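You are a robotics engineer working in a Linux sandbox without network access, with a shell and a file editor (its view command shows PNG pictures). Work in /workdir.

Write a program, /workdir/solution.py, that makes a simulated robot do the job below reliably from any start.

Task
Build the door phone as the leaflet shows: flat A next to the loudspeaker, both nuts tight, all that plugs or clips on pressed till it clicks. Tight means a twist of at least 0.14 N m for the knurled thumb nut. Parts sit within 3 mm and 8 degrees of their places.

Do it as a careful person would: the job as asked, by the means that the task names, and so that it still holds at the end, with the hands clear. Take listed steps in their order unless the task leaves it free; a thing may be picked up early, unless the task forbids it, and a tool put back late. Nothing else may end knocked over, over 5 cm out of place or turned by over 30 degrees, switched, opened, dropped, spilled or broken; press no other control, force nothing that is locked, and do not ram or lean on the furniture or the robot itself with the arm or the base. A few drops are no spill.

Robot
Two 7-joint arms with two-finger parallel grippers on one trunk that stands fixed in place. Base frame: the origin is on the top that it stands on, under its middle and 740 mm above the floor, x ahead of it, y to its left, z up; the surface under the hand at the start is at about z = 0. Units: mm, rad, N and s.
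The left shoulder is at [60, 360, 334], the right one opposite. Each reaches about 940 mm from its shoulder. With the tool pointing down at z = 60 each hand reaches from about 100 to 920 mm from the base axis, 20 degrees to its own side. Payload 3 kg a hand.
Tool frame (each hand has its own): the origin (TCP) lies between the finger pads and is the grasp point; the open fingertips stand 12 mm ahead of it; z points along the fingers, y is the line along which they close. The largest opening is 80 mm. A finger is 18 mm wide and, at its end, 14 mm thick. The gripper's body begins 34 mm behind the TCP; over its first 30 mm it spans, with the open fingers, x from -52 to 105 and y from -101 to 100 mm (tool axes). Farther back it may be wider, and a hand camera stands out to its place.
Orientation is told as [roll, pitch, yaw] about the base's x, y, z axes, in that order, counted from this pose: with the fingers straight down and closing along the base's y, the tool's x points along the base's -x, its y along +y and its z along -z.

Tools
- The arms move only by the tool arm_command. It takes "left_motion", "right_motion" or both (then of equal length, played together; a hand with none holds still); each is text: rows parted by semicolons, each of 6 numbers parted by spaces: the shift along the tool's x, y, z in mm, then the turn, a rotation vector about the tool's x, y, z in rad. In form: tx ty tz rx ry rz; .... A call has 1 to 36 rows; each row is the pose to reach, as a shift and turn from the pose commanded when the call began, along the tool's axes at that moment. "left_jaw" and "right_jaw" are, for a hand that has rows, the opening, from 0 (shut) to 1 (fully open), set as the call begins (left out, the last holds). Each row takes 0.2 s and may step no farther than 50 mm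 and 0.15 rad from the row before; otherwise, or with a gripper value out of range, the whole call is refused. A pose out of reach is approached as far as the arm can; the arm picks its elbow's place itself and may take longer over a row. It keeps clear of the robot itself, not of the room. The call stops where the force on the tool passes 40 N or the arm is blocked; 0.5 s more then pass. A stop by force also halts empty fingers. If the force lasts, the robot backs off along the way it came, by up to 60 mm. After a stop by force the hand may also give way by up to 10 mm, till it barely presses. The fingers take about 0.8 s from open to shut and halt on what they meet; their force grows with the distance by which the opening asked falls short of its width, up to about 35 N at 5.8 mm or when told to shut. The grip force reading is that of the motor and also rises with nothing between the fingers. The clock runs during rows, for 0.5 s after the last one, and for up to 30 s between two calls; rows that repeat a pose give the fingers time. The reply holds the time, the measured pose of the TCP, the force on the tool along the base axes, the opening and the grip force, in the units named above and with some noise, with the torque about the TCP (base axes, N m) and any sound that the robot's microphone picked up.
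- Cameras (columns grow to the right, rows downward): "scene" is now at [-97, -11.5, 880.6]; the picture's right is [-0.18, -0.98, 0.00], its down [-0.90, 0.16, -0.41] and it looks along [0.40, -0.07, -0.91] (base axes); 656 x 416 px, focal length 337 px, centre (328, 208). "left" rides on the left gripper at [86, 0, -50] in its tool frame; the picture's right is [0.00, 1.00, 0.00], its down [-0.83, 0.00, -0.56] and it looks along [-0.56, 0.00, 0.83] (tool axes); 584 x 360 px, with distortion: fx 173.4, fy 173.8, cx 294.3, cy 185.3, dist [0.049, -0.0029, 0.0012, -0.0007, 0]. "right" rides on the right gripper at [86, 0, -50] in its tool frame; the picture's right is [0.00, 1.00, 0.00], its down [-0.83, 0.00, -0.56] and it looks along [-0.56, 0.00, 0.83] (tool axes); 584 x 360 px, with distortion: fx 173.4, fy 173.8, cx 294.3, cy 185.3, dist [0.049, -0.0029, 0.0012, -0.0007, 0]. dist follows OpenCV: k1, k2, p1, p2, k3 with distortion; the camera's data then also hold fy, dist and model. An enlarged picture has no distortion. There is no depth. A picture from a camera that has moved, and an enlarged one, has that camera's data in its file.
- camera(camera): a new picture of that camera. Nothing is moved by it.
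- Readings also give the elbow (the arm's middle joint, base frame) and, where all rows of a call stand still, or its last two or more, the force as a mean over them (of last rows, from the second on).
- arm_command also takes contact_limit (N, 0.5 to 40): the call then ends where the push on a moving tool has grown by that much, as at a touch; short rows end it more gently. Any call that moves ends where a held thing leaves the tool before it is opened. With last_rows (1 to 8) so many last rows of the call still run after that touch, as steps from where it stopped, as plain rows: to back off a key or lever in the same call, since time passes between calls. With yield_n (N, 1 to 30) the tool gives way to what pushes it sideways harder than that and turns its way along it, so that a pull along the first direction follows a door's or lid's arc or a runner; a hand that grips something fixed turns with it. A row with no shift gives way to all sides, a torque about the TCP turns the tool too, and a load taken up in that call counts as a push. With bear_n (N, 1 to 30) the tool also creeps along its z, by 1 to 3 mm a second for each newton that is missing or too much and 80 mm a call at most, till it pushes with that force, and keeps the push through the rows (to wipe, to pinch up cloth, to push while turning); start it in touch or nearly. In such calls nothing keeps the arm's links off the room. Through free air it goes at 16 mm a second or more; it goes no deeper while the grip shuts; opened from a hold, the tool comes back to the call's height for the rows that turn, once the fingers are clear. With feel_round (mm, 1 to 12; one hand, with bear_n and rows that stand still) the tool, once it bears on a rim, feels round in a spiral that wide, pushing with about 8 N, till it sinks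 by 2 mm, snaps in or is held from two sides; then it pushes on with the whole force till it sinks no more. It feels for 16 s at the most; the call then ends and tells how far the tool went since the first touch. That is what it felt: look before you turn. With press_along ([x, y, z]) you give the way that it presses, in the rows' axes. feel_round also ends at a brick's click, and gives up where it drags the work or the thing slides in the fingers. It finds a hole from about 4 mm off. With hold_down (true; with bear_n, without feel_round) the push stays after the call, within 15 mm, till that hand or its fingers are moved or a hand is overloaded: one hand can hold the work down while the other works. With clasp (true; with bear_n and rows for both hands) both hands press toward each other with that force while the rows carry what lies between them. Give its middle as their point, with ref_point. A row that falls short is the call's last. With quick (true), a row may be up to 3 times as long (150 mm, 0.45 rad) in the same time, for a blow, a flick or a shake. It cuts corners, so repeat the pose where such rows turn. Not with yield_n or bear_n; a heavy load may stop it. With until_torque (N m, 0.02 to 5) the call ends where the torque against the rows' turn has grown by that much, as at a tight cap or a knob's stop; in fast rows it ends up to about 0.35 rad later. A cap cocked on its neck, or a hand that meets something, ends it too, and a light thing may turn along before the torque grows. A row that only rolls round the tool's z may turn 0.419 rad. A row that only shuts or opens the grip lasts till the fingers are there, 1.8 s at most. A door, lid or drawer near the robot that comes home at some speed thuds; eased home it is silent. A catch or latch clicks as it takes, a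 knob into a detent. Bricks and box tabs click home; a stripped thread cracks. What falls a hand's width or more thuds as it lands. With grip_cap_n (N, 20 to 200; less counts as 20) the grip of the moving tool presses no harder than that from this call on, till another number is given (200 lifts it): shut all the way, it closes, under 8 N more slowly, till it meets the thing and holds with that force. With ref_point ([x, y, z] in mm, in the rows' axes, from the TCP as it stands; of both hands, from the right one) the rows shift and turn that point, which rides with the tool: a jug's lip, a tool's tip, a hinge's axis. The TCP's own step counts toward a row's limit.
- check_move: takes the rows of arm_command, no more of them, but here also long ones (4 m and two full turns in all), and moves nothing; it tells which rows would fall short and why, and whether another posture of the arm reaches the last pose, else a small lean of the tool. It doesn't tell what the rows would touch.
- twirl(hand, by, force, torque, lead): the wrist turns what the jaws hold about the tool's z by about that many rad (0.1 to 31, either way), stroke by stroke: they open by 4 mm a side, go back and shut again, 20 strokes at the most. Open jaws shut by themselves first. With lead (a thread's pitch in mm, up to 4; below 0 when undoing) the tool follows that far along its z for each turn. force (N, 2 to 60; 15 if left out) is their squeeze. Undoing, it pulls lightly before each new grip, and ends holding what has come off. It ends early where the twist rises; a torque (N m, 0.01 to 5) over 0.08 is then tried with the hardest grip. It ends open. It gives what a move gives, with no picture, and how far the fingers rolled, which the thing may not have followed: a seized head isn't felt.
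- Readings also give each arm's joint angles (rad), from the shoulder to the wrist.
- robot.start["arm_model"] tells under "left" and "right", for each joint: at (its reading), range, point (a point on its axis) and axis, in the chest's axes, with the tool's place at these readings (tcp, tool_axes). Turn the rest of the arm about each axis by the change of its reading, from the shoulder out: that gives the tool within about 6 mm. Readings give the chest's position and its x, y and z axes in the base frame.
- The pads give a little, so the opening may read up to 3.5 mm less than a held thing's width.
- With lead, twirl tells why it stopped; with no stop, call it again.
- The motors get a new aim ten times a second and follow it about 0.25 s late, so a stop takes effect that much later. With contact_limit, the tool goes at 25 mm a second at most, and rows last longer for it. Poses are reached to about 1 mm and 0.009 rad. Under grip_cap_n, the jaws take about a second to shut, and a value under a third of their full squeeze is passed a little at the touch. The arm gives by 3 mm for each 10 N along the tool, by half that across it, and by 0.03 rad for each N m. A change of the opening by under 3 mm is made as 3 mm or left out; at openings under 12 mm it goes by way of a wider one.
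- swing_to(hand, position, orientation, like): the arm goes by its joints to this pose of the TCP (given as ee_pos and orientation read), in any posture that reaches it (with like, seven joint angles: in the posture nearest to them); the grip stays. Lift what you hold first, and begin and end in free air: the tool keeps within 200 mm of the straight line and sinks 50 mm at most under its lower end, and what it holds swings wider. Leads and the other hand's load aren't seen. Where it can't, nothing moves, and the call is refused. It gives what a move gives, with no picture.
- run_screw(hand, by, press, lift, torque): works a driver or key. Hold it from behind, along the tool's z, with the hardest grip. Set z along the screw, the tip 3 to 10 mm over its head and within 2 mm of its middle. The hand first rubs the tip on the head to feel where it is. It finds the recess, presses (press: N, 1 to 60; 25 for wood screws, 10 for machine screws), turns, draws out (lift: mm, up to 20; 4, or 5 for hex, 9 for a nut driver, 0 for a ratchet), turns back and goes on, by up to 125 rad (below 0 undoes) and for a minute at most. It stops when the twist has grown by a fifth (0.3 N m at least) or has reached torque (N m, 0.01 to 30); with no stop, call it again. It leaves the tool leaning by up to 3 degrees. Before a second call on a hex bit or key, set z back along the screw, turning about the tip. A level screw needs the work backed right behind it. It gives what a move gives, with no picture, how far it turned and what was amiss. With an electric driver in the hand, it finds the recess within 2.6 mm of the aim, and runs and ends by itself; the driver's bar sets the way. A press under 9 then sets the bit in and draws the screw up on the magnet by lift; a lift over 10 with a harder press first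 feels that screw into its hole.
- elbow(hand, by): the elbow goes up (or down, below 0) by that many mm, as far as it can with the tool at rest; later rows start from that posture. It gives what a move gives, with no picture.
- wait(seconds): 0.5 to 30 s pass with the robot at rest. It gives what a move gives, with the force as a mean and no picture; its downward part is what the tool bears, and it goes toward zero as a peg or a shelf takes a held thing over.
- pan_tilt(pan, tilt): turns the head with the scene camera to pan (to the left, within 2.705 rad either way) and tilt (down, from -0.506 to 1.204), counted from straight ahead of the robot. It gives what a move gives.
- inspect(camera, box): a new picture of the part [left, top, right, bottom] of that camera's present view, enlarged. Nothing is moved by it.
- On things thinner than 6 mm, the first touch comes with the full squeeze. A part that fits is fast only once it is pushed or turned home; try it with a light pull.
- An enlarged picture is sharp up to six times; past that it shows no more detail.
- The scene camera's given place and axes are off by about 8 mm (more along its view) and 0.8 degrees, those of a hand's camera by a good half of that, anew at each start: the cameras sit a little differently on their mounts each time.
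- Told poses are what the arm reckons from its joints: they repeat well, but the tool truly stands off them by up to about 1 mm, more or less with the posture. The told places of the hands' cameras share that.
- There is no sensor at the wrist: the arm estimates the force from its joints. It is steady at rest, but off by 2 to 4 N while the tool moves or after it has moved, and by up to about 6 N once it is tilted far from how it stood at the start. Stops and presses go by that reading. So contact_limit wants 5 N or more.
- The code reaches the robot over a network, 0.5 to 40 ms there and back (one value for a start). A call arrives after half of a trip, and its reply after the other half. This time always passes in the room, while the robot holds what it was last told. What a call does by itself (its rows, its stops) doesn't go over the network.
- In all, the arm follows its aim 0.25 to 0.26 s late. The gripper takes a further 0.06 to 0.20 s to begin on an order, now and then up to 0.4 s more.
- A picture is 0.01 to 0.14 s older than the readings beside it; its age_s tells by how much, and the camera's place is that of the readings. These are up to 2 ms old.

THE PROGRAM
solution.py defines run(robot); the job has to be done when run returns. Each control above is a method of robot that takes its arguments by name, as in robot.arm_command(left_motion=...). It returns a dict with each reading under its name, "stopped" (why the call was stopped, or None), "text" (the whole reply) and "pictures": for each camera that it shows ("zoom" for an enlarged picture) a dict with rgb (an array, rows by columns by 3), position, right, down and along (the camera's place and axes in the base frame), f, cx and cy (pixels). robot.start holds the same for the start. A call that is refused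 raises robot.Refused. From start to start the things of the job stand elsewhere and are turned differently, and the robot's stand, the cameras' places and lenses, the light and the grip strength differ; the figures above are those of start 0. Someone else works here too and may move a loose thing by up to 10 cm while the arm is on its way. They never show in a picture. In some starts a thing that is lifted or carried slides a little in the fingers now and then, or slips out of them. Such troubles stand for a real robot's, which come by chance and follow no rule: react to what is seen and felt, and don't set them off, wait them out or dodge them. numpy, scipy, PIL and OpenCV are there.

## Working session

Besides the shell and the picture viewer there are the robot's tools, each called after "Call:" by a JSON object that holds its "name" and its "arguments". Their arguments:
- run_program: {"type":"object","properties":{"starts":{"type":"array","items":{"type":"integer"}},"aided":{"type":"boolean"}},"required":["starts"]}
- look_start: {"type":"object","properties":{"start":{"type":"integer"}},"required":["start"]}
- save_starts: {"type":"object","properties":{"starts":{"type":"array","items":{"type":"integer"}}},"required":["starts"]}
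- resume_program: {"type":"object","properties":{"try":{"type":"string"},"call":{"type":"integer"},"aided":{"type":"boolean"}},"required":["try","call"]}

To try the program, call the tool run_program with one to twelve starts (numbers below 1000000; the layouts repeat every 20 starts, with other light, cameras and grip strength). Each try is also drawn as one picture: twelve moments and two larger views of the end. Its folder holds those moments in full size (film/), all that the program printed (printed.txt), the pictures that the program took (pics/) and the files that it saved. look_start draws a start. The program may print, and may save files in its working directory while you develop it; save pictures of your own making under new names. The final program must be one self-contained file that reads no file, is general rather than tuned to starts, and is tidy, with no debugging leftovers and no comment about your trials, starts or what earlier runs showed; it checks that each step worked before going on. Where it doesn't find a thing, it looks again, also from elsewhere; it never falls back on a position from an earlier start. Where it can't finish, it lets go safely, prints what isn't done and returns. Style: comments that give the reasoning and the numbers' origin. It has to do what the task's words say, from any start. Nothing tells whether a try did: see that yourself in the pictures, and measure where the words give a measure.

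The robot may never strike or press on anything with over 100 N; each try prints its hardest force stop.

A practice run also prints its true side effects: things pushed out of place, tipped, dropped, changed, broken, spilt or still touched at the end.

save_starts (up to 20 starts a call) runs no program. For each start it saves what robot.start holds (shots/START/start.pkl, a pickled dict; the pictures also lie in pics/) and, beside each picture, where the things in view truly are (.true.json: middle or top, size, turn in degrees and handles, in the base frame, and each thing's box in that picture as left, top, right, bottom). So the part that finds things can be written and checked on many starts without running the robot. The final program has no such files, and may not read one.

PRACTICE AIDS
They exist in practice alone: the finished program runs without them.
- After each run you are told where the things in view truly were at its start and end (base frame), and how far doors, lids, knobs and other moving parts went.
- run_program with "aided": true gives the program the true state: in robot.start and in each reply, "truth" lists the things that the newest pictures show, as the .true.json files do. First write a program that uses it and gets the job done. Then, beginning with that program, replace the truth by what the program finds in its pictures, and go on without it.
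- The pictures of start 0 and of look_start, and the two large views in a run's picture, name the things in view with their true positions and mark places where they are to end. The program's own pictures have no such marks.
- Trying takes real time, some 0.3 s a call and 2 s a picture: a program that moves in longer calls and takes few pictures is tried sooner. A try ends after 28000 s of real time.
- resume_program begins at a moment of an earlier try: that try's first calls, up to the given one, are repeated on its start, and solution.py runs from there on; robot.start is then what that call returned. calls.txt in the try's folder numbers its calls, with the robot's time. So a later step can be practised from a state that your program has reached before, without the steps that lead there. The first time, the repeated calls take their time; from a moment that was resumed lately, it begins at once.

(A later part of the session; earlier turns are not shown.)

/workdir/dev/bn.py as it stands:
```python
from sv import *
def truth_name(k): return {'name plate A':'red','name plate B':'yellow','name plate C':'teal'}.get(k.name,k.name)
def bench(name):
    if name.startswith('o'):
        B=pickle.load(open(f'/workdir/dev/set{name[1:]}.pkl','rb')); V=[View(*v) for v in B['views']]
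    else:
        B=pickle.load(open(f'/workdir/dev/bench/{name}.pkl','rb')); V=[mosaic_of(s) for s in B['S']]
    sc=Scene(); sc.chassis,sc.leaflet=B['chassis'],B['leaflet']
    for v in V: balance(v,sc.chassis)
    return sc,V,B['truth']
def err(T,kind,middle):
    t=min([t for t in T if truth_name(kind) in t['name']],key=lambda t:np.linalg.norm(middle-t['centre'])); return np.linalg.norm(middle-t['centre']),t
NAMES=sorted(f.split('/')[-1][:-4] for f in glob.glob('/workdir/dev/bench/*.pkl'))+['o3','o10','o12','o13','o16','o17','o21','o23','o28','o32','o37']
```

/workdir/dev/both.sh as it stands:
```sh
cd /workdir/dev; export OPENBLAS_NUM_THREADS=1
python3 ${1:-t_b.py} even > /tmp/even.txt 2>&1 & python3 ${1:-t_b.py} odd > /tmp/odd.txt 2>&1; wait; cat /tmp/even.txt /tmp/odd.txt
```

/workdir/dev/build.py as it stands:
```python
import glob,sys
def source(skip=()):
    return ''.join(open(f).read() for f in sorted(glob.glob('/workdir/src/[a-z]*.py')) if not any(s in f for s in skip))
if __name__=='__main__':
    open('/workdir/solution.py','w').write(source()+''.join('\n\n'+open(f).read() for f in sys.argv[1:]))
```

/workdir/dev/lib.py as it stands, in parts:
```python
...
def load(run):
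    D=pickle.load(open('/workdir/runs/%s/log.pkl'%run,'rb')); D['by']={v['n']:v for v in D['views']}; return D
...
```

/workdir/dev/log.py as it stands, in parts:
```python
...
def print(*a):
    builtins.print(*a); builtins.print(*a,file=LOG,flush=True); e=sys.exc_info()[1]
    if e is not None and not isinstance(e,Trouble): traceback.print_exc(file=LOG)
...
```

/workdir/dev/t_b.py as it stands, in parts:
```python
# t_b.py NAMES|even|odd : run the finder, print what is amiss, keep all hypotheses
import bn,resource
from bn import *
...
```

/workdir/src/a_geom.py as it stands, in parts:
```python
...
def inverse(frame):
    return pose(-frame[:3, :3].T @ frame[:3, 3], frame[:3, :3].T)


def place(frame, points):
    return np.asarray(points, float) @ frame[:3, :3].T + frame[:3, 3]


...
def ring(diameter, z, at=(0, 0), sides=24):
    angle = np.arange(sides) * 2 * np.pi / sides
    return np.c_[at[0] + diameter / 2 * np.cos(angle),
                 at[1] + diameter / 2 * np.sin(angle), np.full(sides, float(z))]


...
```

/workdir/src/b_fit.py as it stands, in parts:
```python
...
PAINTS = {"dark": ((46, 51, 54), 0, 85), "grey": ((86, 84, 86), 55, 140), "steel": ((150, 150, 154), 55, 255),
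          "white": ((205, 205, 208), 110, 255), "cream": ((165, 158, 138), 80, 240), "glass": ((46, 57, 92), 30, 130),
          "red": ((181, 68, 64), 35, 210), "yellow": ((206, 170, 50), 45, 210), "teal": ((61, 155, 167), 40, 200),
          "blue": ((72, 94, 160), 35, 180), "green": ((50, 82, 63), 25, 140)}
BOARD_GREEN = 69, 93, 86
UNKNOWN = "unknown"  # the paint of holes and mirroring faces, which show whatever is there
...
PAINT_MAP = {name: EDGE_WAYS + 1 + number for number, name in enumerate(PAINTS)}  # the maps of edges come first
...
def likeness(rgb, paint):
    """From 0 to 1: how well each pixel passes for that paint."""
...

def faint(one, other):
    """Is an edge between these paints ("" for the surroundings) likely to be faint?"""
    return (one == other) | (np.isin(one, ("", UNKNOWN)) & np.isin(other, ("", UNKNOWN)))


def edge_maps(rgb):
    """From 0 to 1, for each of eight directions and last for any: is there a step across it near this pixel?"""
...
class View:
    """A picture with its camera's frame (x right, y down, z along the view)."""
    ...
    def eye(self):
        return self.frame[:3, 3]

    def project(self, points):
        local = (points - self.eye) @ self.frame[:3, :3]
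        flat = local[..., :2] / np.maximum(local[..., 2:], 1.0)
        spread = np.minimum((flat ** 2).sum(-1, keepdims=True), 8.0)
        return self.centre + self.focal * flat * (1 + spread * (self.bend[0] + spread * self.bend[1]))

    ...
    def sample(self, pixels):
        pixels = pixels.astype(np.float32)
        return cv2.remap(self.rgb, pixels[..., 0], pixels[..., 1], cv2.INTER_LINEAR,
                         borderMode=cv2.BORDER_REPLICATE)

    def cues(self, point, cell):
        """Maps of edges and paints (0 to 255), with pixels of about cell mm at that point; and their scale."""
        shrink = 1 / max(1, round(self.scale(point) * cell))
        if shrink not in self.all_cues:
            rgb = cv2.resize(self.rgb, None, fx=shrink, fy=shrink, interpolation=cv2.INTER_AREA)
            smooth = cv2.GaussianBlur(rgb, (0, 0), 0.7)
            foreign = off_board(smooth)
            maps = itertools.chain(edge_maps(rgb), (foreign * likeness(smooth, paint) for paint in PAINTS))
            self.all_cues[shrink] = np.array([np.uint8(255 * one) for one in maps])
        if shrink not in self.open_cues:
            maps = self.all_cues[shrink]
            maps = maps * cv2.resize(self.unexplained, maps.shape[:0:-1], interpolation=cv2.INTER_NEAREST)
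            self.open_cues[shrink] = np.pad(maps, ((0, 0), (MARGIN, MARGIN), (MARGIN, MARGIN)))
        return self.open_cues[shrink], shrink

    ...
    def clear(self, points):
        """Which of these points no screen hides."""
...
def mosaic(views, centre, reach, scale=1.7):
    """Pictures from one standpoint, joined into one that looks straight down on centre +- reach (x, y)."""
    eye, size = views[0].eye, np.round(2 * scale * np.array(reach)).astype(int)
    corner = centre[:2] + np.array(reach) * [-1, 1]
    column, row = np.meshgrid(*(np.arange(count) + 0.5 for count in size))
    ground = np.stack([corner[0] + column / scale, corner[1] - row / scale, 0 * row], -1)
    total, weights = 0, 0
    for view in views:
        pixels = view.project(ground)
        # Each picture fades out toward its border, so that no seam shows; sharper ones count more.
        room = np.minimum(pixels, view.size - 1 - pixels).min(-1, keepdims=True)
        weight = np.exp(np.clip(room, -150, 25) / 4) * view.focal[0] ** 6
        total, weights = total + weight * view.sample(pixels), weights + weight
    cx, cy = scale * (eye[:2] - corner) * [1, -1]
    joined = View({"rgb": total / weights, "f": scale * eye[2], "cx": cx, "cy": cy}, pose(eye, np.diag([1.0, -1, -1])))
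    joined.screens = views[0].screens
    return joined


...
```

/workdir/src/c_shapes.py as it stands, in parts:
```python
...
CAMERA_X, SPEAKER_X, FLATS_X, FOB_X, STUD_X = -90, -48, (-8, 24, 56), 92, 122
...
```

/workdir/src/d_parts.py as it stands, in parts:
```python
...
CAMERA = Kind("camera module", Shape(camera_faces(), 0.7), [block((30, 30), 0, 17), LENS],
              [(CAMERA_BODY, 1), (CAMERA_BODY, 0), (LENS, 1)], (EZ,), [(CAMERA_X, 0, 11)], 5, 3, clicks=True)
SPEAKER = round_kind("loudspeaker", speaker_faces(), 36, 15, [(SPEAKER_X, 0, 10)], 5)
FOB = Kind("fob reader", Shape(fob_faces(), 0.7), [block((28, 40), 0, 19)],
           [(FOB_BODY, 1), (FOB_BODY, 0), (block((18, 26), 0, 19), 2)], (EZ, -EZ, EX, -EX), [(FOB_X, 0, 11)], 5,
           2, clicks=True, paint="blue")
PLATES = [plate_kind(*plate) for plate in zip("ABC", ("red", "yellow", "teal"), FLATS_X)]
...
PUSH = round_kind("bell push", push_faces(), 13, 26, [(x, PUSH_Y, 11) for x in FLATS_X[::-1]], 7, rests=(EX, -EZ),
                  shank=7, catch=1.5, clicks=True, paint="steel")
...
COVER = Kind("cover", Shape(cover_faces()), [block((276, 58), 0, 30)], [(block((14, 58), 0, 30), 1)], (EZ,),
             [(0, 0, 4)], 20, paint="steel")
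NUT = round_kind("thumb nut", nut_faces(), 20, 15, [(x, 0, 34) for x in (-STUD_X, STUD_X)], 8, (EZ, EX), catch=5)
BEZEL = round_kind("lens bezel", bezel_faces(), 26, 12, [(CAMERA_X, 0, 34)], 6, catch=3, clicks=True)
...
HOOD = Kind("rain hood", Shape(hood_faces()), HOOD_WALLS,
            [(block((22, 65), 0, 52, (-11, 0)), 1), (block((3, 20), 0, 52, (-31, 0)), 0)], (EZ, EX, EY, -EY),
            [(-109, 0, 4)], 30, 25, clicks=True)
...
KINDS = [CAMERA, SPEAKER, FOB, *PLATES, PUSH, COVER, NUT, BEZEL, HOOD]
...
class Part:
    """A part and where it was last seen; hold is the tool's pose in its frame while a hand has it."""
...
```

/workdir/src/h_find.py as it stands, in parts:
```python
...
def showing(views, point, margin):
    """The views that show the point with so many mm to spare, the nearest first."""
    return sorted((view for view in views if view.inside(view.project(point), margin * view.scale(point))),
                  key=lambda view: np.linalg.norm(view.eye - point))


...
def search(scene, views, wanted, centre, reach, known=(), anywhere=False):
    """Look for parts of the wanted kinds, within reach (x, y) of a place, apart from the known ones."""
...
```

```bash
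cd /workdir/dev; cat t6.py t7.py t4.py sv.py mkbench.py; cat /tmp/even.txt /tmp/odd.txt; sed -n 1,130p ../src/c_shapes.py
```

```text
# features of true and false hypotheses
from bn import *
names=NAMES[0::2] if sys.argv[1]=='even' else NAMES[1::2]
def feats(kind,f,v):
    shape=kind.shape; m=place(f,shape.middle); fit=fit_edges(shape,f,[v],leeway(f,np.eye(3),[.1]*3,[.001]*3),(0.7,))
    line=((v.eye-m)@f[:3,:3]@SIGHT_LINES.T).argmax(); marks,tang,paints=stencil(shape,line); maps,sh=v.cues(m,.65)
    P=place(f,marks); px=v.project(P); al=v.project(P[:64]+tang@f[:3,:3].T)-px[:64]; ways=np.round(np.arctan2(-al[:,0],al[:,1])/np.pi*8).astype(int)%8
    c=np.clip(np.round((px+.5)*sh-.5).astype(int)+MARGIN,0,np.array(maps.shape[:0:-1])-1); x=maps[np.r_[ways,paints],c[:,1],c[:,0]]/255
    doubt=3*shape.radius
    return [(fit.found*fit.length+.3*doubt)/(fit.length+doubt)]+[g.mean() for g in np.split(x,[64,112,136])]
R=[]
for name in names:
    sc,V,T=bench(name); H=pickle.load(open(f'bench/{name}.hyp','rb')); true=[]
    for kind in KINDS:
        for t in [t for t in T if truth_name(kind) in t['name']]:
            c=np.array(t['centre'],float); C=[Part(kind,h[1],h[2]) for h in H if KINDS[h[0]] is kind and np.linalg.norm(place(h[1],kind.shape.middle)-c)<4]
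            if not C:
                v=showing(V,c,-20)[0]; v.explain([]); A=attitudes(kind,t['tilt']>3 and kind is not PUSH)
                for s,f in best_placings(kind.shape,v,A+pose(sc.ground(c))-np.eye(4),grid_shifts(8,1.5),6):
                    p=settled(sc,kind,sharpened(kind.shape,v,f),[v])
                    if np.linalg.norm(p.middle-c)<8: C.append(p)
            if C: true.append(max(C,key=lambda p:p.score))
            else: print('no true',name,kind.name)
    base=[(LEAFLET,sc.leaflet)]
    for kind in (CAMERA,SPEAKER,HOOD,NUT,BEZEL,PUSH):
        order=(*PLATES,FOB,SPEAKER,CAMERA,COVER,BEZEL,HOOD,NUT,PUSH)
        for v in V: v.explain(base+v.screens+[(FIXTURE,sc.chassis)]*(kind is not CAMERA)+[(p.kind.shape,p.frame) for p in true if order.index(p.kind)<order.index(kind)])
        for lab,f in [(1,p.frame) for p in true if p.kind is kind]+[(0,h[1]) for h in H if KINDS[h[0]] is kind and err(T,kind,place(h[1],kind.shape.middle))[0]>15]:
            m=place(f,kind.shape.middle); S=showing(V,m,-20)
            if S: R.append((name,kind.name,lab,m,feats(kind,f,S[0])))
pickle.dump(R,open(f'/tmp/feat_{sys.argv[1]}.pkl','wb'))
import pickle,numpy as np
np.set_printoptions(precision=2,suppress=True,linewidth=170)
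R=pickle.load(open('/tmp/feat_even.pkl','rb'))+pickle.load(open('/tmp/feat_odd.pkl','rb'))
for k in sorted({r[1] for r in R}):
    X=[np.array([r[4] for r in R if r[1]==k and r[2]==l]) for l in (1,0)]
    print(k,len(X[0]),len(X[1]),'T',X[0].mean(0),'min',X[0].min(0),'Bmax %.2f'%X[0][:,4].max(),'F',X[1].mean(0) if len(X[1]) else '')
    for al in (0,.3,.6,1):
        w=np.array([.5,.25,.25,-.125,-al/2]); s=[x@w+al/8 for x in X if len(x)]
        print('   ',al,np.sort(s[0])[:4],np.sort(s[-1])[::-1][:4])
from bn import *
for name,kind in [a.split(':') for a in sys.argv[1:]]:
    kind=globals()[kind]; sc,V,T=bench(name)
    H=[h for h in pickle.load(open(f'bench/{name}.hyp','rb')) if KINDS[h[0]] is kind]
    print(name,kind.name,[(round(float(err(T,kind,place(h[1],kind.shape.middle))[0])),round(float(h[2]),2)) for h in H])
    t=[t for t in T if truth_name(kind) in t['name']][0]
    v=showing(V,np.array(t['centre'],float),5)[0]
    if t['tilt']<3:
        f=shifted(pose(axes=turn(EZ*np.radians(t['yaw']))),t['centre']-turn(EZ*np.radians(t['yaw']))@kind.shape.middle)
        for ex in ([],[(FIXTURE,sc.chassis)]):
            v.explain(ex); p=settled(sc,kind,f,[v]); fit=fit_edges(kind.shape,p.frame,[v],leeway(f,np.eye(3),[1]*3,[.01]*3),(0.7,))
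            print('  truth: score %.2f found %.2f len %d stencil %.2f area %d'%(p.score,fit.found,fit.length,stencil_scores(kind.shape,v,p.frame[None],grid_shifts(1,.5),.65).max(),paint_area(v,kind.paint,p.middle,25)))
# survey mosaics from a run's log
from lib import *
def surveys(run):
    D=load(run); V=[v for v in D['views'] if v['half']==122]; out=[]
    for k in range(0,len(V)-5,6):
        T=V[k:k+6]; mid=np.mean([v['point'] for v in T],0)+[5,0,0]
        truth={}
        for v in T:
            for t in v['truth']: truth[(t['name'],tuple(np.round(t['centre'])))]=t
        out.append(dict(n=T[-1]['n'],tiles=T,mid=mid,state=T[-1]['state'],truth=list(truth.values())))
    return D,out
def mosaic_of(s): return mosaic([view_of(v) for v in s['tiles']],s['mid'],(235,390))
if __name__=='__main__':
    D,S=surveys(sys.argv[1]); ims=[np.uint8(np.clip(mosaic_of(S[int(k)]).rgb[...,::-1],0,255)) for k in sys.argv[2:]]
    cv2.imwrite('/workdir/v/a.png',np.hstack(ims)); print([s['n'] for s in S])
from sv import *
import os
for d in sorted(glob.glob('/workdir/runs/029*')+glob.glob('/workdir/runs/03[245]*')+[x for a in sys.argv[1:] for x in glob.glob('/workdir/runs/%s*'%a)]):
    run=d.split('/')[-1]; name=run.split('start')[1]
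    if not os.path.exists(d+'/log.pkl') or os.path.exists(f'bench/{name}.pkl'): continue
    D,S=surveys(run); st=D['states'][min(D['states'])] if D['states'] else S[1]['state']
    T={(t['name'],tuple(np.round(t['centre']))):t for s in S[:2] for t in s['truth']}
    pickle.dump(dict(chassis=st['chassis'],leaflet=st['leaflet'],truth=list(T.values()),S=S[:2]),open(f'bench/{name}.pkl','wb'))


# ---------------------------------------------------------------------------
# What the things look like. All sizes were measured in enlarged pictures.
# A part's frame has its origin under its foot and is turned as the chassis is
# when the part sits right: x runs from the TOP end down the door phone.
# ---------------------------------------------------------------------------

CAMERA_X, SPEAKER_X, FLATS_X, FOB_X, STUD_X = -90, -48, (-8, 24, 56), 92, 122
PLATE_Y, PUSH_Y = 9, -15.5
BOARD_SIZE, BOARD_TOP = (720, 270), 9.0
DECAL = 0.05  # prints lie this much above their face


def solid(outline, size, low, high, colour, at=(0, 0)):
    return sweep(colour, outline(*size, low, at), colour, outline(*size, high, at), colour)


def socket(outline, outer, inner, floor, top, colour, at, lead=0.0):
    """A wall round a hole, with a bevel that leads into it."""
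    mouth = [outline(*np.add(inner, 2 * lead), top, at), colour] if lead else []
    return sweep(outline(*outer, floor, at), colour, outline(*outer, top, at), colour, *mouth,
                 outline(*inner, top - 1.2 * lead, at), colour, outline(*inner, floor, at))


def base_faces():
    return solid(rect, (284, 66), 0, 4, "dark") + solid(rect, (270, 52), 4, 10, "dark")


def socket_faces():
    faces = (socket(rect, (27, 27), (20.7, 20.7), 10, 16, "cream", (CAMERA_X, 0), 1)
             + socket(ring, (43.2,), (37,), 10, 15, "cream", (SPEAKER_X, 0), 1)
             + socket(rect, (25, 33), (18.7, 26.7), 10, 16, "cream", (FOB_X, 0), 1))
    for x in FLATS_X:
        faces += socket(rect, (16, 28), (11.6, 23.7), 10, 18, "cream", (x, PLATE_Y), 1)
        faces += socket(ring, (14.2,), (8.6,), 10, 18, "cream", (x, PUSH_Y), 1)
    for at in ((-STUD_X, 0), (STUD_X, 0)):
        faces += sweep(ring(9.6, 10, at), "dark", ring(9.6, 31, at), "dark", ring(5, 31, at), "steel",
                       ring(5, 40.5, at), "steel", ring(3, 42, at), "steel")
    return faces


def camera_faces():
    return (solid(rect, (20, 20), 0, 5, "dark") + solid(rect, (30, 30), 5, 17, "green")
            + sweep(ring(13.9, 17), "dark", ring(13.9, 28.3), "dark", ring(12.5, 29), "dark", ring(8, 29.2), "glass")
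            + [(rect(18, 4, 17 + DECAL, (0, -12)), "white")])


def speaker_faces():
    return sweep("steel", ring(36, 0), "steel", ring(36, 15), "steel", ring(31, 15), "dark", ring(10, 15), "grey")


def fob_faces():
    # From afar the coil's three turns blur into one band.
    coil = sweep(ring(24.3, 19 + DECAL, (0, 3)), UNKNOWN, ring(13.8, 19 + DECAL, (0, 3)))
    return (solid(rect, (18, 26), 0, 5, "dark") + solid(rect, (28, 40), 5, 19, "blue") + coil
            + [(rect(18, 4, 19 + DECAL, (0, -16)), "white")])


def plate_faces(colour):
    return solid(rect, (11, 23), 0, 7, colour) + solid(rect, (14, 26), 7, 25, colour)


def push_faces():
    return sweep("dark", ring(6, 0), "dark", ring(8, 1), "dark", ring(8, 7), "steel", ring(13, 7), "steel",
                 ring(13, 25), "steel", ring(11, 26), UNKNOWN)


def cover_faces():
    top = 30 + DECAL
    holes = [ring(6.6, top, (x, 0)) for x in (-STUD_X, STUD_X)] + [ring(16, top, (CAMERA_X, 0))]
    for x in FLATS_X:
        holes += [rect(16, 28, top, (x, PLATE_Y)), ring(15, top, (x, PUSH_Y))]
    return (sweep("steel", rect(276, 58, 0), UNKNOWN, rect(276, 58, 30), "steel")
            + [(rect(28, 42, top, (FOB_X, 0)), "grey")] + [(hole, UNKNOWN) for hole in holes])


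def nut_faces():
    return sweep("dark", ring(20, 0), "dark", ring(20, 14.5), "dark", ring(19.3, 15), "dark")


def bezel_faces():
    return sweep("dark", ring(26, 0), "dark", ring(26, 11), "dark", ring(24, 12), "dark", ring(18, 12), "glass")


def hood_faces():
    """Three walls 3 mm thick; the side walls slope down toward the open end."""
    half = np.array([[32.5, 32.5, 30], [-5, 32.5, 52], [-32.5, 32.5, 52]])
    outside = np.vstack([half, half[::-1] * [1, -1, 1]])
    inside = outside - np.c_[[0, 0, -3, -3, 0, 0], np.sign(outside[:, 1]) * 3, np.zeros(6)]
    high = np.vstack([outside, inside[::-1]])
    low = high * [1, 1, 0]
    strips = [[k, k + 1, 10 - k, 11 - k] for k in range(5)]
    # Grooves set the end wall off from the side walls.
    end_wall = np.array([[-32.5 - DECAL, y, z] for y, z in ((29.7, 0), (-29.7, 0), (-29.5, 52), (29.5, 52))])
    return (sweep(low, "dark", high) + [(high[strip], "dark") for strip in strips]
            + [(low[strip[::-1]], "dark") for strip in strips] + [(end_wall, "dark")])


# The board's nests for the parts, as (outer size, hole, place), and the chassis' cradle; in the chassis' frame.
NESTS = ([((30, 38), (19, 27), (-315, -20)), ((32, 32), (21, 21), (-250, -20))]
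         + [((20, 20), (8.5, 8.5), (x, 25)) for x in (190, 245, 300)]
         + [((23, 35), (12, 24), (x, -35)) for x in (190, 245, 300)])
NEST_HEIGHT, CRADLE, BOARD_MIDDLE = 8, (297, 79), (0, 50)


def nest_faces():
    faces = socket(rect, CRADLE, (287, 69), 0, 4, "dark", (0, 0))
    for outer, hole, at in NESTS:
        faces += socket(rect, outer, hole, 0, NEST_HEIGHT, "dark", at)
    return faces


# The leaflet is a sheet that leans back at 60 degrees; its frame lies on the table, in the sheet's plane.
LEAFLET_SIZE, LEAFLET_SHEET = (420, 300), pose(axes=turn(EX * np.pi / 3))


def leaflet_faces():
    """The sheet, and the boldest patches in its drawing of the finished phone."""
    faces = [(rect(*LEAFLET_SIZE, 0, (0, 155)), "white"), (rect(182, 42, DECAL, (100, 50)), "grey"),
             (rect(18, 27, 2 * DECAL, (160, 50)), "dark"), (ring(16, 2 * DECAL, (42, 50)), "glass")]
    faces += [(rect(10, 18, 2 * DECAL, (x, 55.5)), colour) for x, colour in ((95, "red"), (116, "yellow"), (136, "teal"))]
    return [(place(LEAFLET_SHEET, corners), colour) for corners, colour in faces]


# The strokes of the word FLAT on a name plate, in mm along and across the line of text.
LETTERING = np.array([[-9.9, -2, -9.9, 2], [-9.9, 1.85, -7.3, 1.85], [-9.9, -0.15, -7.4, -0.15],
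                      [-6, -2, -6, 2], [-6, -1.85, -3.4, -1.85],
                      [-2.5, -2, -0.85, 2], [-0.85, 2, 0.8, -2], [-1.9, -0.75, 0.2, -0.75],
                      [1.4, 1.85, 4.6, 1.85], [3, -2, 3, 2]])
```

```bash
cd /workdir/dev; export OPENBLAS_NUM_THREADS=1; cat > t8.py <<'EOF'
# crops of all true pushes that lie on the table (z<8), as seen in the survey mosaics
from bn import *
ims=[]
for name in NAMES:
    sc,V,T=bench(name)
    for t in T:
        if 'push' in t['name'] and t['centre'][2]<12:
            c=np.array(t['centre'],float); v=showing(V,c,-20)
            if not v: print(name,'unseen',c); continue
            v=v[0]; u=v.project(c); p=cv2.getRectSubPix(v.rgb,(72,72),tuple(map(float,u)))
            p=cv2.resize(np.uint8(np.clip(p,0,255)),None,fx=2,fy=2,interpolation=cv2.INTER_CUBIC)[...,::-1].copy()
            cv2.putText(p,name,(2,12),0,.45,(0,0,255)); ims.append(p)
            print(name,c.round(),place(inverse(sc.chassis),c).round(),round(t['tilt']))
while len(ims)%8: ims.append(ims[0]*0)
cv2.imwrite('/workdir/v/a.png',np.vstack([np.hstack(ims[k:k+8]) for k in range(0,len(ims),8)]))
EOF
python3 t8.py
```

```text
0 [ 171. -490.    7.] [ 420. -120.   -2.] 90
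1 [ 361. -328.    7.] [408.  21.  -2.] 90
46 [ 277. -334.    7.] [414. -63.  -2.] 90
5 [ 383. -431.    7.] [411.  44.  -2.] 90
50 [ 405. -380.    7.] [410.  65.  -2.] 90
50 [ 257. -368.    7.] [398. -83.  -2.] 90
54 [ 341. -367.    7.] [397.   2.  -2.] 90
56 [ 195. -539.    7.] [419. -46.  -2.] 90
57 [ 366. -291.    6.] [371.  26.  -3.] 90
58 [ 337. -364.    7.] [394.  -3.  -2.] 90
59 [ 411. -318.    7.] [398.  71.  -2.] 90
66 [ 277. -334.    7.] [414. -63.  -2.] 90
8 [ 318. -486.    6.] [415. -23.  -3.] 90
o10 [ 405. -380.    7.] [411.  62.  -2.] 90
o10 [ 257. -368.    7.] [398. -86.  -2.] 90
o16 [ 195. -539.    7.] [418. -46.  -2.] 90
o17 [ 366. -291.    6.] [371.  25.  -3.] 90
o21 [ 361. -328.    7.] [407.  21.  -2.] 90
o28 [ 318. -486.    6.] [416. -22.  -3.] 90
o37 [ 366. -291.    6.] [371.  27.  -3.] 90
```

View /workdir/v/a.png

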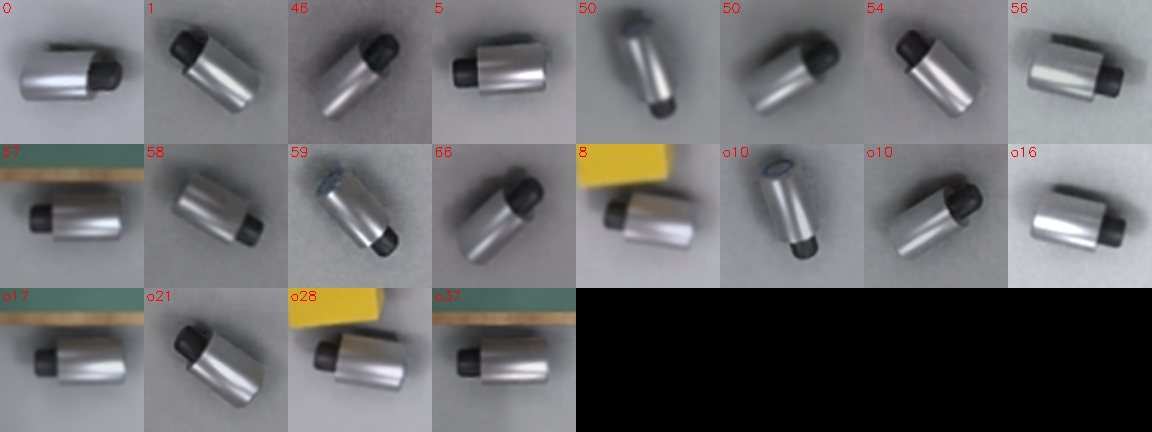

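```bash
cd /workdir
grep -n '"steel"' src/*.py; cat dev/log.py | head -80; cat dev/lib.py; cat dev/e.sh dev/ed.py
```

```text
src/b_fit.py:9:PAINTS = {"dark": ((46, 51, 54), 0, 85), "grey": ((86, 84, 86), 55, 140), "steel": ((150, 150, 154), 55, 255),
src/b_fit.py:180:        paints = [np.array([PAINTS[colour][0] if colour not in ("", "steel", UNKNOWN) else (np.nan,) * 3
src/b_fit.py:313:            np.array([PAINT_MAP.get(paint, PAINT_MAP["steel"]) for paint in paints] + [EDGE_WAYS] * RIM_MARKS))
src/c_shapes.py:38:        faces += sweep(ring(9.6, 10, at), "dark", ring(9.6, 31, at), "dark", ring(5, 31, at), "steel",
src/c_shapes.py:39:                       ring(5, 40.5, at), "steel", ring(3, 42, at), "steel")
src/c_shapes.py:50:    return sweep("steel", ring(36, 0), "steel", ring(36, 15), "steel", ring(31, 15), "dark", ring(10, 15), "grey")
src/c_shapes.py:65:    return sweep("dark", ring(6, 0), "dark", ring(8, 1), "dark", ring(8, 7), "steel", ring(13, 7), "steel",
src/c_shapes.py:66:                 ring(13, 25), "steel", ring(11, 26), UNKNOWN)
src/c_shapes.py:74:    return (sweep("steel", rect(276, 58, 0), UNKNOWN, rect(276, 58, 30), "steel")
src/d_parts.py:68:                  shank=7, catch=1.5, clicks=True, paint="steel")
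src/d_parts.py:71:             [(0, 0, 4)], 20, paint="steel")
src/h_find.py:156:            fixture = [(FIXTURE, scene.chassis)] if kind.paint in ("dark", "steel") and not anywhere else []
# dev wrapper: logs, records views, saves states for resume
import pickle,time,traceback
np.set_printoptions(precision=2,suppress=True,linewidth=170)
class G: n=0; views=[]; states={}; truth=[]; t0=time.time(); depth=0; rig=None; picture=None
RESUME=globals().get('RESUME'); LIMIT=globals().get('LIMIT',99)
import builtins,sys
LOG=open('log.txt','w')
def say(*a): builtins.print('%4d %4.0f'%(G.n,G.rig.reading['time_s']),'  '*G.depth+' '.join(str(x) for x in a),flush=True,file=LOG)
def print(*a):
    builtins.print(*a); builtins.print(*a,file=LOG,flush=True); e=sys.exc_info()[1]
    if e is not None and not isinstance(e,Trouble): traceback.print_exc(file=LOG)
_call=Rig.call
def _c(self,name,**a):
    G.n+=1
    try: r=_call(self,name,**a)
    except Refused as t:
        if name=='swing_to': say('REFUSED swing',a['hand'][0],np.round(a['position']),np.round(a['like'],2),str(t)[41:70] if 'no way there' not in str(t) else '')
        else: say('REFUSED',str(t)[:150])
        raise
    if name=='inspect': G.picture=r['pictures']['zoom']; G.truth=r.get('truth') or []
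    extra=[l for l in r['text'].split('\n') if not l.startswith(('left_','right_','chest','head ','time','stops so')) and 'joints allow' not in l and name!='inspect']
    if extra:
        h=a.get('hand') or ('left' if 'left_motion' in a else 'right')
        say('>',name[:5],h[0],self.tool(h)[:3,3].round(1),'F',self.force(h),' / '.join(extra).replace('the force on the tool changed by as much as was asked; the commanded pose now lies on the row\'s line','TOUCH')[:260])
    return r
Rig.call=_c
_view=Rig.view
def _v(self,camera,point,half):
    v=_view(self,camera,point,half); P=dict(G.picture); P['rgb']=cv2.imencode('.jpg',P['rgb'],[1,97])[1]
    G.views.append(dict(n=G.n,camera=camera,point=point,half=half,picture=P,frame=v.frame,truth=G.truth,reading={k:x for k,x in self.reading.items() if k not in('pictures','text','truth')},state=state(self)))
    return v
Rig.view=_v
def pp(p): return None if p is None else dict(p.__dict__,kind=KINDS.index(p.kind))
def state(rig):
    s=rig.scene
    return dict(chassis=s.chassis,leaflet=s.leaflet,loose=[pp(p) for p in s.loose],seated=[(KINDS.index(k),x) for k,x in s.seated],held=pp(rig.held),corr=dict(rig.corrections),gains=dict(rig.gains),lost_at=s.lost_at,failed=list(s.failed))
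def restore(rig,d):
    s=rig.scene; P=lambda p:None if p is None else Part(**dict(p,kind=KINDS[p['kind']]))
    s.chassis,s.leaflet,s.loose,s.seated,rig.held,rig.corrections=d['chassis'],d['leaflet'],[P(p) for p in d['loose']],tuple((KINDS[k],x) for k,x in d['seated']),P(d['held']),d['corr']
    rig.gains=d.get('gains') or {h:np.ones(3,np.float32) for h in HANDS}
    s.lost_at,s.failed=d['lost_at'],[f for f in d['failed'] if len(f)==2]
def terr(p):
    n={'name plate A':'red','name plate B':'yellow','name plate C':'teal'}.get(p.kind.name,p.kind.name); c=[t for t in G.truth if n in t['name']]
    if not c: return ''
    t=min(c,key=lambda t:np.linalg.norm(p.middle-t['centre'])); yaw=np.degrees(np.arctan2(p.frame[1,0],p.frame[0,0]))
    return 'err%s tilt %d/%d'%((p.middle-t['centre']).round(1),np.degrees(np.arccos(np.clip(p.frame[2,2],-1,1))),t['tilt'])+(' yaw %d/%d'%(yaw,t['yaw']) if p.kind.symmetry else '')
def wrap(name,after=None,before=None):
    f=globals()[name]
    def g(*a,**k):
        x=before(*a,**k) if before else None
        r=f(*a,**k)
        if after: after(r,x,*a,**k)
        return r
    globals()[name]=g
def mark(rig,*a,**k): G.states[G.n]=state(rig)
wrap('look_at',lambda r,x,rig,hand,part,afresh:say('look',hand[0],afresh,r,'%.2f'%part.score,part.middle.round(1),'moved %.1f'%np.linalg.norm(part.middle-x),terr(part)),lambda rig,hand,part,afresh:part.middle)
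wrap('measure_hold',lambda r,x,rig,view:say('hold %.2f'%rig.held.score,'change',step_between(inverse(x),inverse(rig.held.hold)),terr(rig.held)),lambda rig,view:rig.held.hold)
wrap('measure_chassis',lambda r,x,rig,view:say('chassis',rig.scene.chassis[:3,3],'change',step_between(x,rig.scene.chassis)[:3],'%.2f/%d'%(G.fit.found,G.fit.length)),lambda rig,view:rig.scene.chassis)
wrap('track',lambda r,x,*a,**k:setattr(G,'fit',r))
wrap('close_on',lambda r,x,rig,part,pick:say('gripped',pick.hand[0],'w%.1f/%d'%(rig.opening(pick.hand),pick.width),'open +%.1f'%(pick.opening-pick.width),'lean %d/%d'%(np.degrees(lean(rig.tool(pick.hand))),np.degrees(lean(pick.hold))),pick.hold[:3,3]))
wrap('insert',lambda r,x,rig,home:say('inserted',r,(rig.tool(rig.held.hand)-home)[:3,3],'miss',*G.miss[-4:]))
wrap('tighten',lambda r,x,*a:say('tight',r))
wrap('sits_right',lambda r,x,rig,hand,part,seat:say('SITS',r,'%.2f'%part.score,place(inverse(rig.scene.seat_frame(seat)),part.frame[:3,3]),terr(part)))
wrap('survey',lambda r,x,rig,*a:say('survey: missing',[k.name for k in missing_kinds(rig)],'low',[(p.kind.name,round(float(p.score),2)) for p in rig.scene.loose if p.score<.5]))
for _n in ('take','carry_on','hunt'): wrap(_n,None,mark)
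for _n in ('take','set_down','hand_over','seat_part','hunt','press_home','make_room','unscrew'): wrap(_n,None,lambda rig,*a,_n=_n,**k:say('==',_n,a[0].kind.name if a and hasattr(a[0],'kind') else '','(%ds)'%(time.time()-G.t0)))
_feel=Rig.feel
def _f(self,hand,target,*a,**k):
    r=_feel(self,hand,target,*a,**k); G.miss.append((self.tool(hand)-target)[:2,3].round(1)); return r
Rig.feel=_f; G.miss=[]
_press=Rig.press
def _p(self,hand,free,force,home):
    _press(self,hand,free,force,home); say('pressed',force,'F',self.force(hand)-free,'left %.1f'%(self.tool(hand)[2,3]-home[2,3]))
Rig.press=_p
_build=build_in
def build_in(rig,kind,seat):
    if (kind,seat) in rig.scene.seated: return
    if len(rig.scene.seated)>=LIMIT: raise Trouble('limit')
    _build(rig,kind,seat)
_init=Rig.__init__; _ready=get_ready
import sys,pickle,glob,time; sys.path.insert(0,'/workdir/dev')
import build
exec(build.source(),globals())
def told(p):
    U,_,V=np.linalg.svd(np.c_[p['right'],p['down'],p['along']]); return pose(p['position'],U@V)
def tool_of(r,h): return pose(r[h+'_ee_pos'],Rotation.from_euler('xyz',r[h+'_orientation']).as_matrix()@DOWN)
def draw(view,items,s=2,g=1.4):
    im=cv2.resize(np.clip(255*(view.rgb[...,::-1]/255)**(1/g),0,255).astype(np.uint8),None,fx=s,fy=s,interpolation=cv2.INTER_CUBIC)
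    for shape,frame in items:
        i=shape.visible_edges(place(inverse(frame),view.eye)); P=place(frame,shape.points[i]); P=P[view.clear(P)]
        for u,v in (view.project(P)+.5)*s-.5: cv2.circle(im,(int(u*16),int(v*16)),8,(255,0,255),-1,cv2.LINE_AA,4)
    return im
def sheet(ims,cols,w=584,out='/workdir/v/a.png',rot=True):
    ims=[cv2.resize(i[::-1,::-1] if rot else i,(w,int(w*i.shape[0]/i.shape[1]) if i.shape[0]==i.shape[1] else int(w*360/584)),interpolation=cv2.INTER_AREA) for i in ims]
    while len(ims)%cols: ims.append(ims[0]*0)
    cv2.imwrite(out,np.vstack([np.hstack(ims[k:k+cols]) for k in range(0,len(ims),cols)]))
YAW=lambda d: turn(EZ*np.radians(d))
SURVEYS={int(f.split('start')[1].split('/')[0]):f for f in glob.glob('/workdir/runs/00[78]_start*/survey.pkl')}
np.set_printoptions(precision=2,suppress=True,linewidth=170)
def load(run):
    D=pickle.load(open('/workdir/runs/%s/log.pkl'%run,'rb')); D['by']={v['n']:v for v in D['views']}; return D
def view_of(v):
    P=dict(v['picture']); P['rgb']=cv2.imdecode(P['rgb'],1); w=View(P,v['frame']); r=v['reading']
    if v['camera'] in HANDS:
        w.rgb*=v['state'].get('gains',{}).get(v['camera'],v.get('gain',1))
        t=tool_of(r,v['camera']); w.screens=[(finger_shape(r[h+'_gripper_width']),tool_of(r,h)) for h in HANDS if np.linalg.norm(tool_of(r,h)[:3,3]-t[:3,3])<150]
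    return w
def part_of(p): return None if p is None else Part(**dict(p,kind=KINDS[p['kind']]))
def scene_of(d):
    s=Scene(); s.chassis,s.leaflet,s.loose,s.seated=d['chassis'],d['leaflet'],[part_of(p) for p in d['loose']],tuple((KINDS[k],x) for k,x in d['seated']); s.failed=[f for f in d['failed'] if len(f)==2]; return s
class FakeRig(Rig):
    def __init__(self,d,reading):
        self.scene=scene_of(d); self.reading=reading; self.held=part_of(d['held']); self.corrections=d['corr']
# e.sh: run the python edit script on stdin with ed's helpers
cd /workdir/dev; (echo "from ed import *"; cat) | PYTHONPATH=/workdir/dev python3 -
def sub(p,*pairs):
    p='/workdir/'+p; s=open(p).read()
    for a,b in pairs:
        assert a in s,(p,a)
        s=s.replace(a,b)
    open(p,'w').write(s)
def between(p,a,b,new):
    p='/workdir/'+p; s=open(p).read(); i=s.index(a); j=s.index(b,i) if b else len(s); open(p,'w').write(s[:i]+new+s[j:])
```

```bash
cd /workdir; bash dev/e.sh <<'EOF'
sub('src/b_fit.py',
('''          "blue": ((72, 94, 160), 35, 180), "green": ((50, 82, 63), 25, 140)}''',
 '''          "blue": ((72, 94, 160), 35, 180), "green": ((50, 82, 63), 25, 140), "chrome": ((150, 150, 154), 55, 255)}'''),
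('''def faint(one, other):''',
'''def gleam(rgb):
    """From 0 to 1: is it brighter or darker here than all round? That tells round chrome from the grey table."""
    level = np.uint8(np.clip(rgb.mean(-1), 0, 255))
    # The window is 40 mm wide or more, so that a bell push fills less than half of it.
    contrast = np.abs(np.log((level + np.float32(30)) / (cv2.medianBlur(level, 61) + np.float32(30))))
    return np.clip((cv2.dilate(contrast, np.ones((3, 3))) - 0.04) / 0.1, 0, 1)


def faint(one, other):'''),
('''            maps = itertools.chain(edge_maps(rgb), (foreign * likeness(smooth, paint) for paint in PAINTS))
''','''            paints = (foreign * likeness(smooth, paint) * (gleam(smooth) if paint == "chrome" else 1) for paint in PAINTS)
            maps = itertools.chain(edge_maps(rgb), paints)
'''),
('not in ("", "steel", UNKNOWN)','not in ("", "steel", "chrome", UNKNOWN)'),
('PAINT_MAP.get(paint, PAINT_MAP["steel"])','PAINT_MAP.get(paint, PAINT_MAP["chrome"])'),
('''    total, weights = 0, 0
    for view in views:
        pixels = view.project(ground)
        # Each picture fades out toward its border, so that no seam shows; sharper ones count more.
        room = np.minimum(pixels, view.size - 1 - pixels).min(-1, keepdims=True)
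        weight = np.exp(np.clip(room, -150, 25) / 4) * view.focal[0] ** 6
        total, weights = total + weight * view.sample(pixels), weights + weight
    cx, cy = scale * (eye[:2] - corner) * [1, -1]
    joined = View({"rgb": total / weights, "f"''','''
    def blended(strip):
        total, weights = 0, 0
        for view in views:
            pixels = view.project(strip)
            # Each picture fades out toward its border, so that no seam shows; sharper ones count more.
            room = np.minimum(pixels, view.size - 1 - pixels).min(-1, keepdims=True)
            weight = np.exp(np.clip(room, -150, 25) / 4) * view.focal[0] ** 6
            total, weights = total + weight * view.sample(pixels), weights + weight
        return np.float32(total / weights)

    rgb = np.vstack([blended(strip) for strip in np.array_split(ground, 16)])
    cx, cy = scale * (eye[:2] - corner) * [1, -1]
    joined = View({"rgb": rgb, "f"'''))
sub('src/c_shapes.py',('''ring(8, 7), "steel", ring(13, 7), "steel",
                 ring(13, 25), "steel", ring(11, 26)''','''ring(8, 7), "chrome", ring(13, 7), "chrome",
                 ring(13, 25), "chrome", ring(11, 26)'''))
sub('src/d_parts.py',('clicks=True, paint="steel")','clicks=True, paint="chrome")'),
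('[(CAMERA_X, 0, 11)], 5, 3, clicks=True)','[(CAMERA_X, 0, 11)], 5, 3, clicks=True,\n              paint="green")'))
sub('src/h_find.py',('kind.paint in ("dark", "steel")','kind.paint in ("dark", "steel", "chrome")'))
EOF
cd dev; cat > t9.py <<'EOF'
# t9.py even|odd|names KIND : search for one kind, the kinds before it being known; true and false scores
import bn,resource
from bn import *
import lib
names=NAMES[0::2] if sys.argv[1]=='even' else NAMES[1::2] if sys.argv[1]=='odd' else sys.argv[1].split(',')
_s=lib.sightings_of; H=[]
def so(*a):
    r=_s(*a); H.extend(r); return r
lib.sightings_of=so
order=(*PLATES,FOB,SPEAKER,CAMERA,COVER,BEZEL,NUT,HOOD,PUSH)
for name in names:
    sc,V,T=bench(name); old=pickle.load(open(f'bench/{name}.hyp','rb')); o=[]
    for kind in [globals()[k] for k in os.environ['K'].split()]:
        known=[Part(KINDS[h[0]],h[1],h[2]) for h in old if h[3] and order.index(KINDS[h[0]])<order.index(kind) and err(T,KINDS[h[0]],place(h[1],KINDS[h[0]].shape.middle))[0]<8]
        H.clear(); lib.search(sc,V,[kind]*len(kind.seats),place(sc.chassis,[0,23,0]),(200,540),known)
        true=[]
        for t in [t for t in T if truth_name(kind) in t['name']]:
            p=max([p for p in H if np.linalg.norm(p.middle-t['centre'])<15],key=lambda p:p.score,default=None)
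            d=p and np.linalg.norm(p.middle-t['centre'])
            true.append('NONE' if p is None else '%.2f'%p.score+'T'*(t['centre'][2]<12 and kind is PUSH)+('(d%d)'%d if d>4 else '')+'L'*(8<t['tilt']<82))
        f=max([p for p in H if err(T,kind,p.middle)[0]>=15],key=lambda p:p.score,default=None)
        o.append('%s %s'%(kind.name.split()[-1][:4],' '.join(sorted(true)))+(' | %.2f@%d,%d'%(f.score,*place(inverse(sc.chassis),f.middle)[:2]) if f and f.score>.3 else ''))
    print(name,' ;; '.join(o),flush=True)
print('MB',resource.getrusage(0).ru_maxrss//1024)
EOF
sed -i 's/^import bn,resource/import bn,resource,os/' t9.py; time K="PUSH CAMERA" bash both.sh t9.py
```

```text
0 push 0.56 0.57 0.62T | 0.34@414,-104 ;; modu 0.64
2 push 0.55 0.63 0.65 | 0.39@-193,184 ;; modu 0.65
44 push 0.54 0.56 0.60 | 0.44@16,-71 ;; modu 0.57
49 push 0.51 0.52 0.55 | 0.43@24,-72 ;; modu 0.63
50 push 0.42T 0.48T 0.59 | 0.38@386,-72 ;; modu 0.56(d7)L
52 push 0.55 0.60 0.68 | 0.35@-149,-89 ;; modu 0.65L
54 push 0.52T 0.55 0.60 | 0.44@16,-71 ;; modu 0.66
56 push 0.58 0.59 0.64T | 0.38@166,-148 ;; modu 0.67 | 0.31@71,10
58 push 0.48T 0.57 0.59 | 0.42@18,-72 ;; modu 0.63
66 push 0.47T(d5) 0.51 0.57 | 0.41@-293,-92 ;; modu 0.66L
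7 push 0.52 0.56 0.58 | 0.37@-49,-108 ;; modu 0.61
o3 push 0.58 0.60 0.61 | 0.41@-211,-91 ;; modu 0.67
o12 push 0.52 0.55 0.68 | 0.36@-196,221 ;; modu 0.68L
o16 push 0.55 0.55T 0.60 | 0.37@417,-32 ;; modu 0.70 | 0.33@-129,20
o21 push 0.59 0.59 0.61T | 0.39@-215,221 ;; modu 0.69
o28 push 0.55 0.60 0.60T | 0.39@412,-8 ;; modu 0.69
o37 push 0.51 0.58T 0.61 | 0.36@362,19 ;; modu 0.61
MB 334
1 push 0.56 0.56 0.62T | 0.35@397,9 ;; modu 0.69
43 push 0.52 0.60 0.60 | 0.40@-211,-91 ;; modu 0.68
46 push 0.50T 0.52 0.60 | 0.45@24,-72 ;; modu 0.66L
5 push 0.57 0.59 0.65T | 0.41@-61,-105 ;; modu 0.68
51 push 0.43 0.53 0.54 | 0.44@25,-71 ;; modu 0.61
53 push 0.56 0.58 0.60 | 0.40@24,-72 ;; modu 0.65(d5)L
55 push 0.55 0.57L 0.61 | 0.36@-173,-86 ;; modu 0.65
57 push 0.56 0.57T 0.63 | 0.35@362,19 ;; modu 0.62
59 push 0.57 0.57T 0.62 | 0.36@388,61 ;; modu 0.66
69 push 0.46 0.52 0.53 | 0.44@25,-72 ;; modu 0.58
8 push 0.54T 0.56 0.60 | 0.43@24,-71 ;; modu 0.70
o10 push 0.43T(d4) 0.51T 0.60 | 0.44@-63,-107 ;; modu 0.60(d6)L | 0.32@-304,-14
o13 push 0.54 0.59 0.60 | 0.47@-224,-107 ;; modu 0.66L
o17 push 0.52T 0.55 0.61 | 0.37@362,18 ;; modu 0.65
o23 push 0.54 0.60 0.61 | 0.44@-211,-87 ;; modu 0.71
o32 push 0.50 0.51 0.63 | 0.40@-148,-93 ;; modu 0.70L
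MB 335
real	1m40.301s
user	3m11.637s
sys	0m2.842s
```

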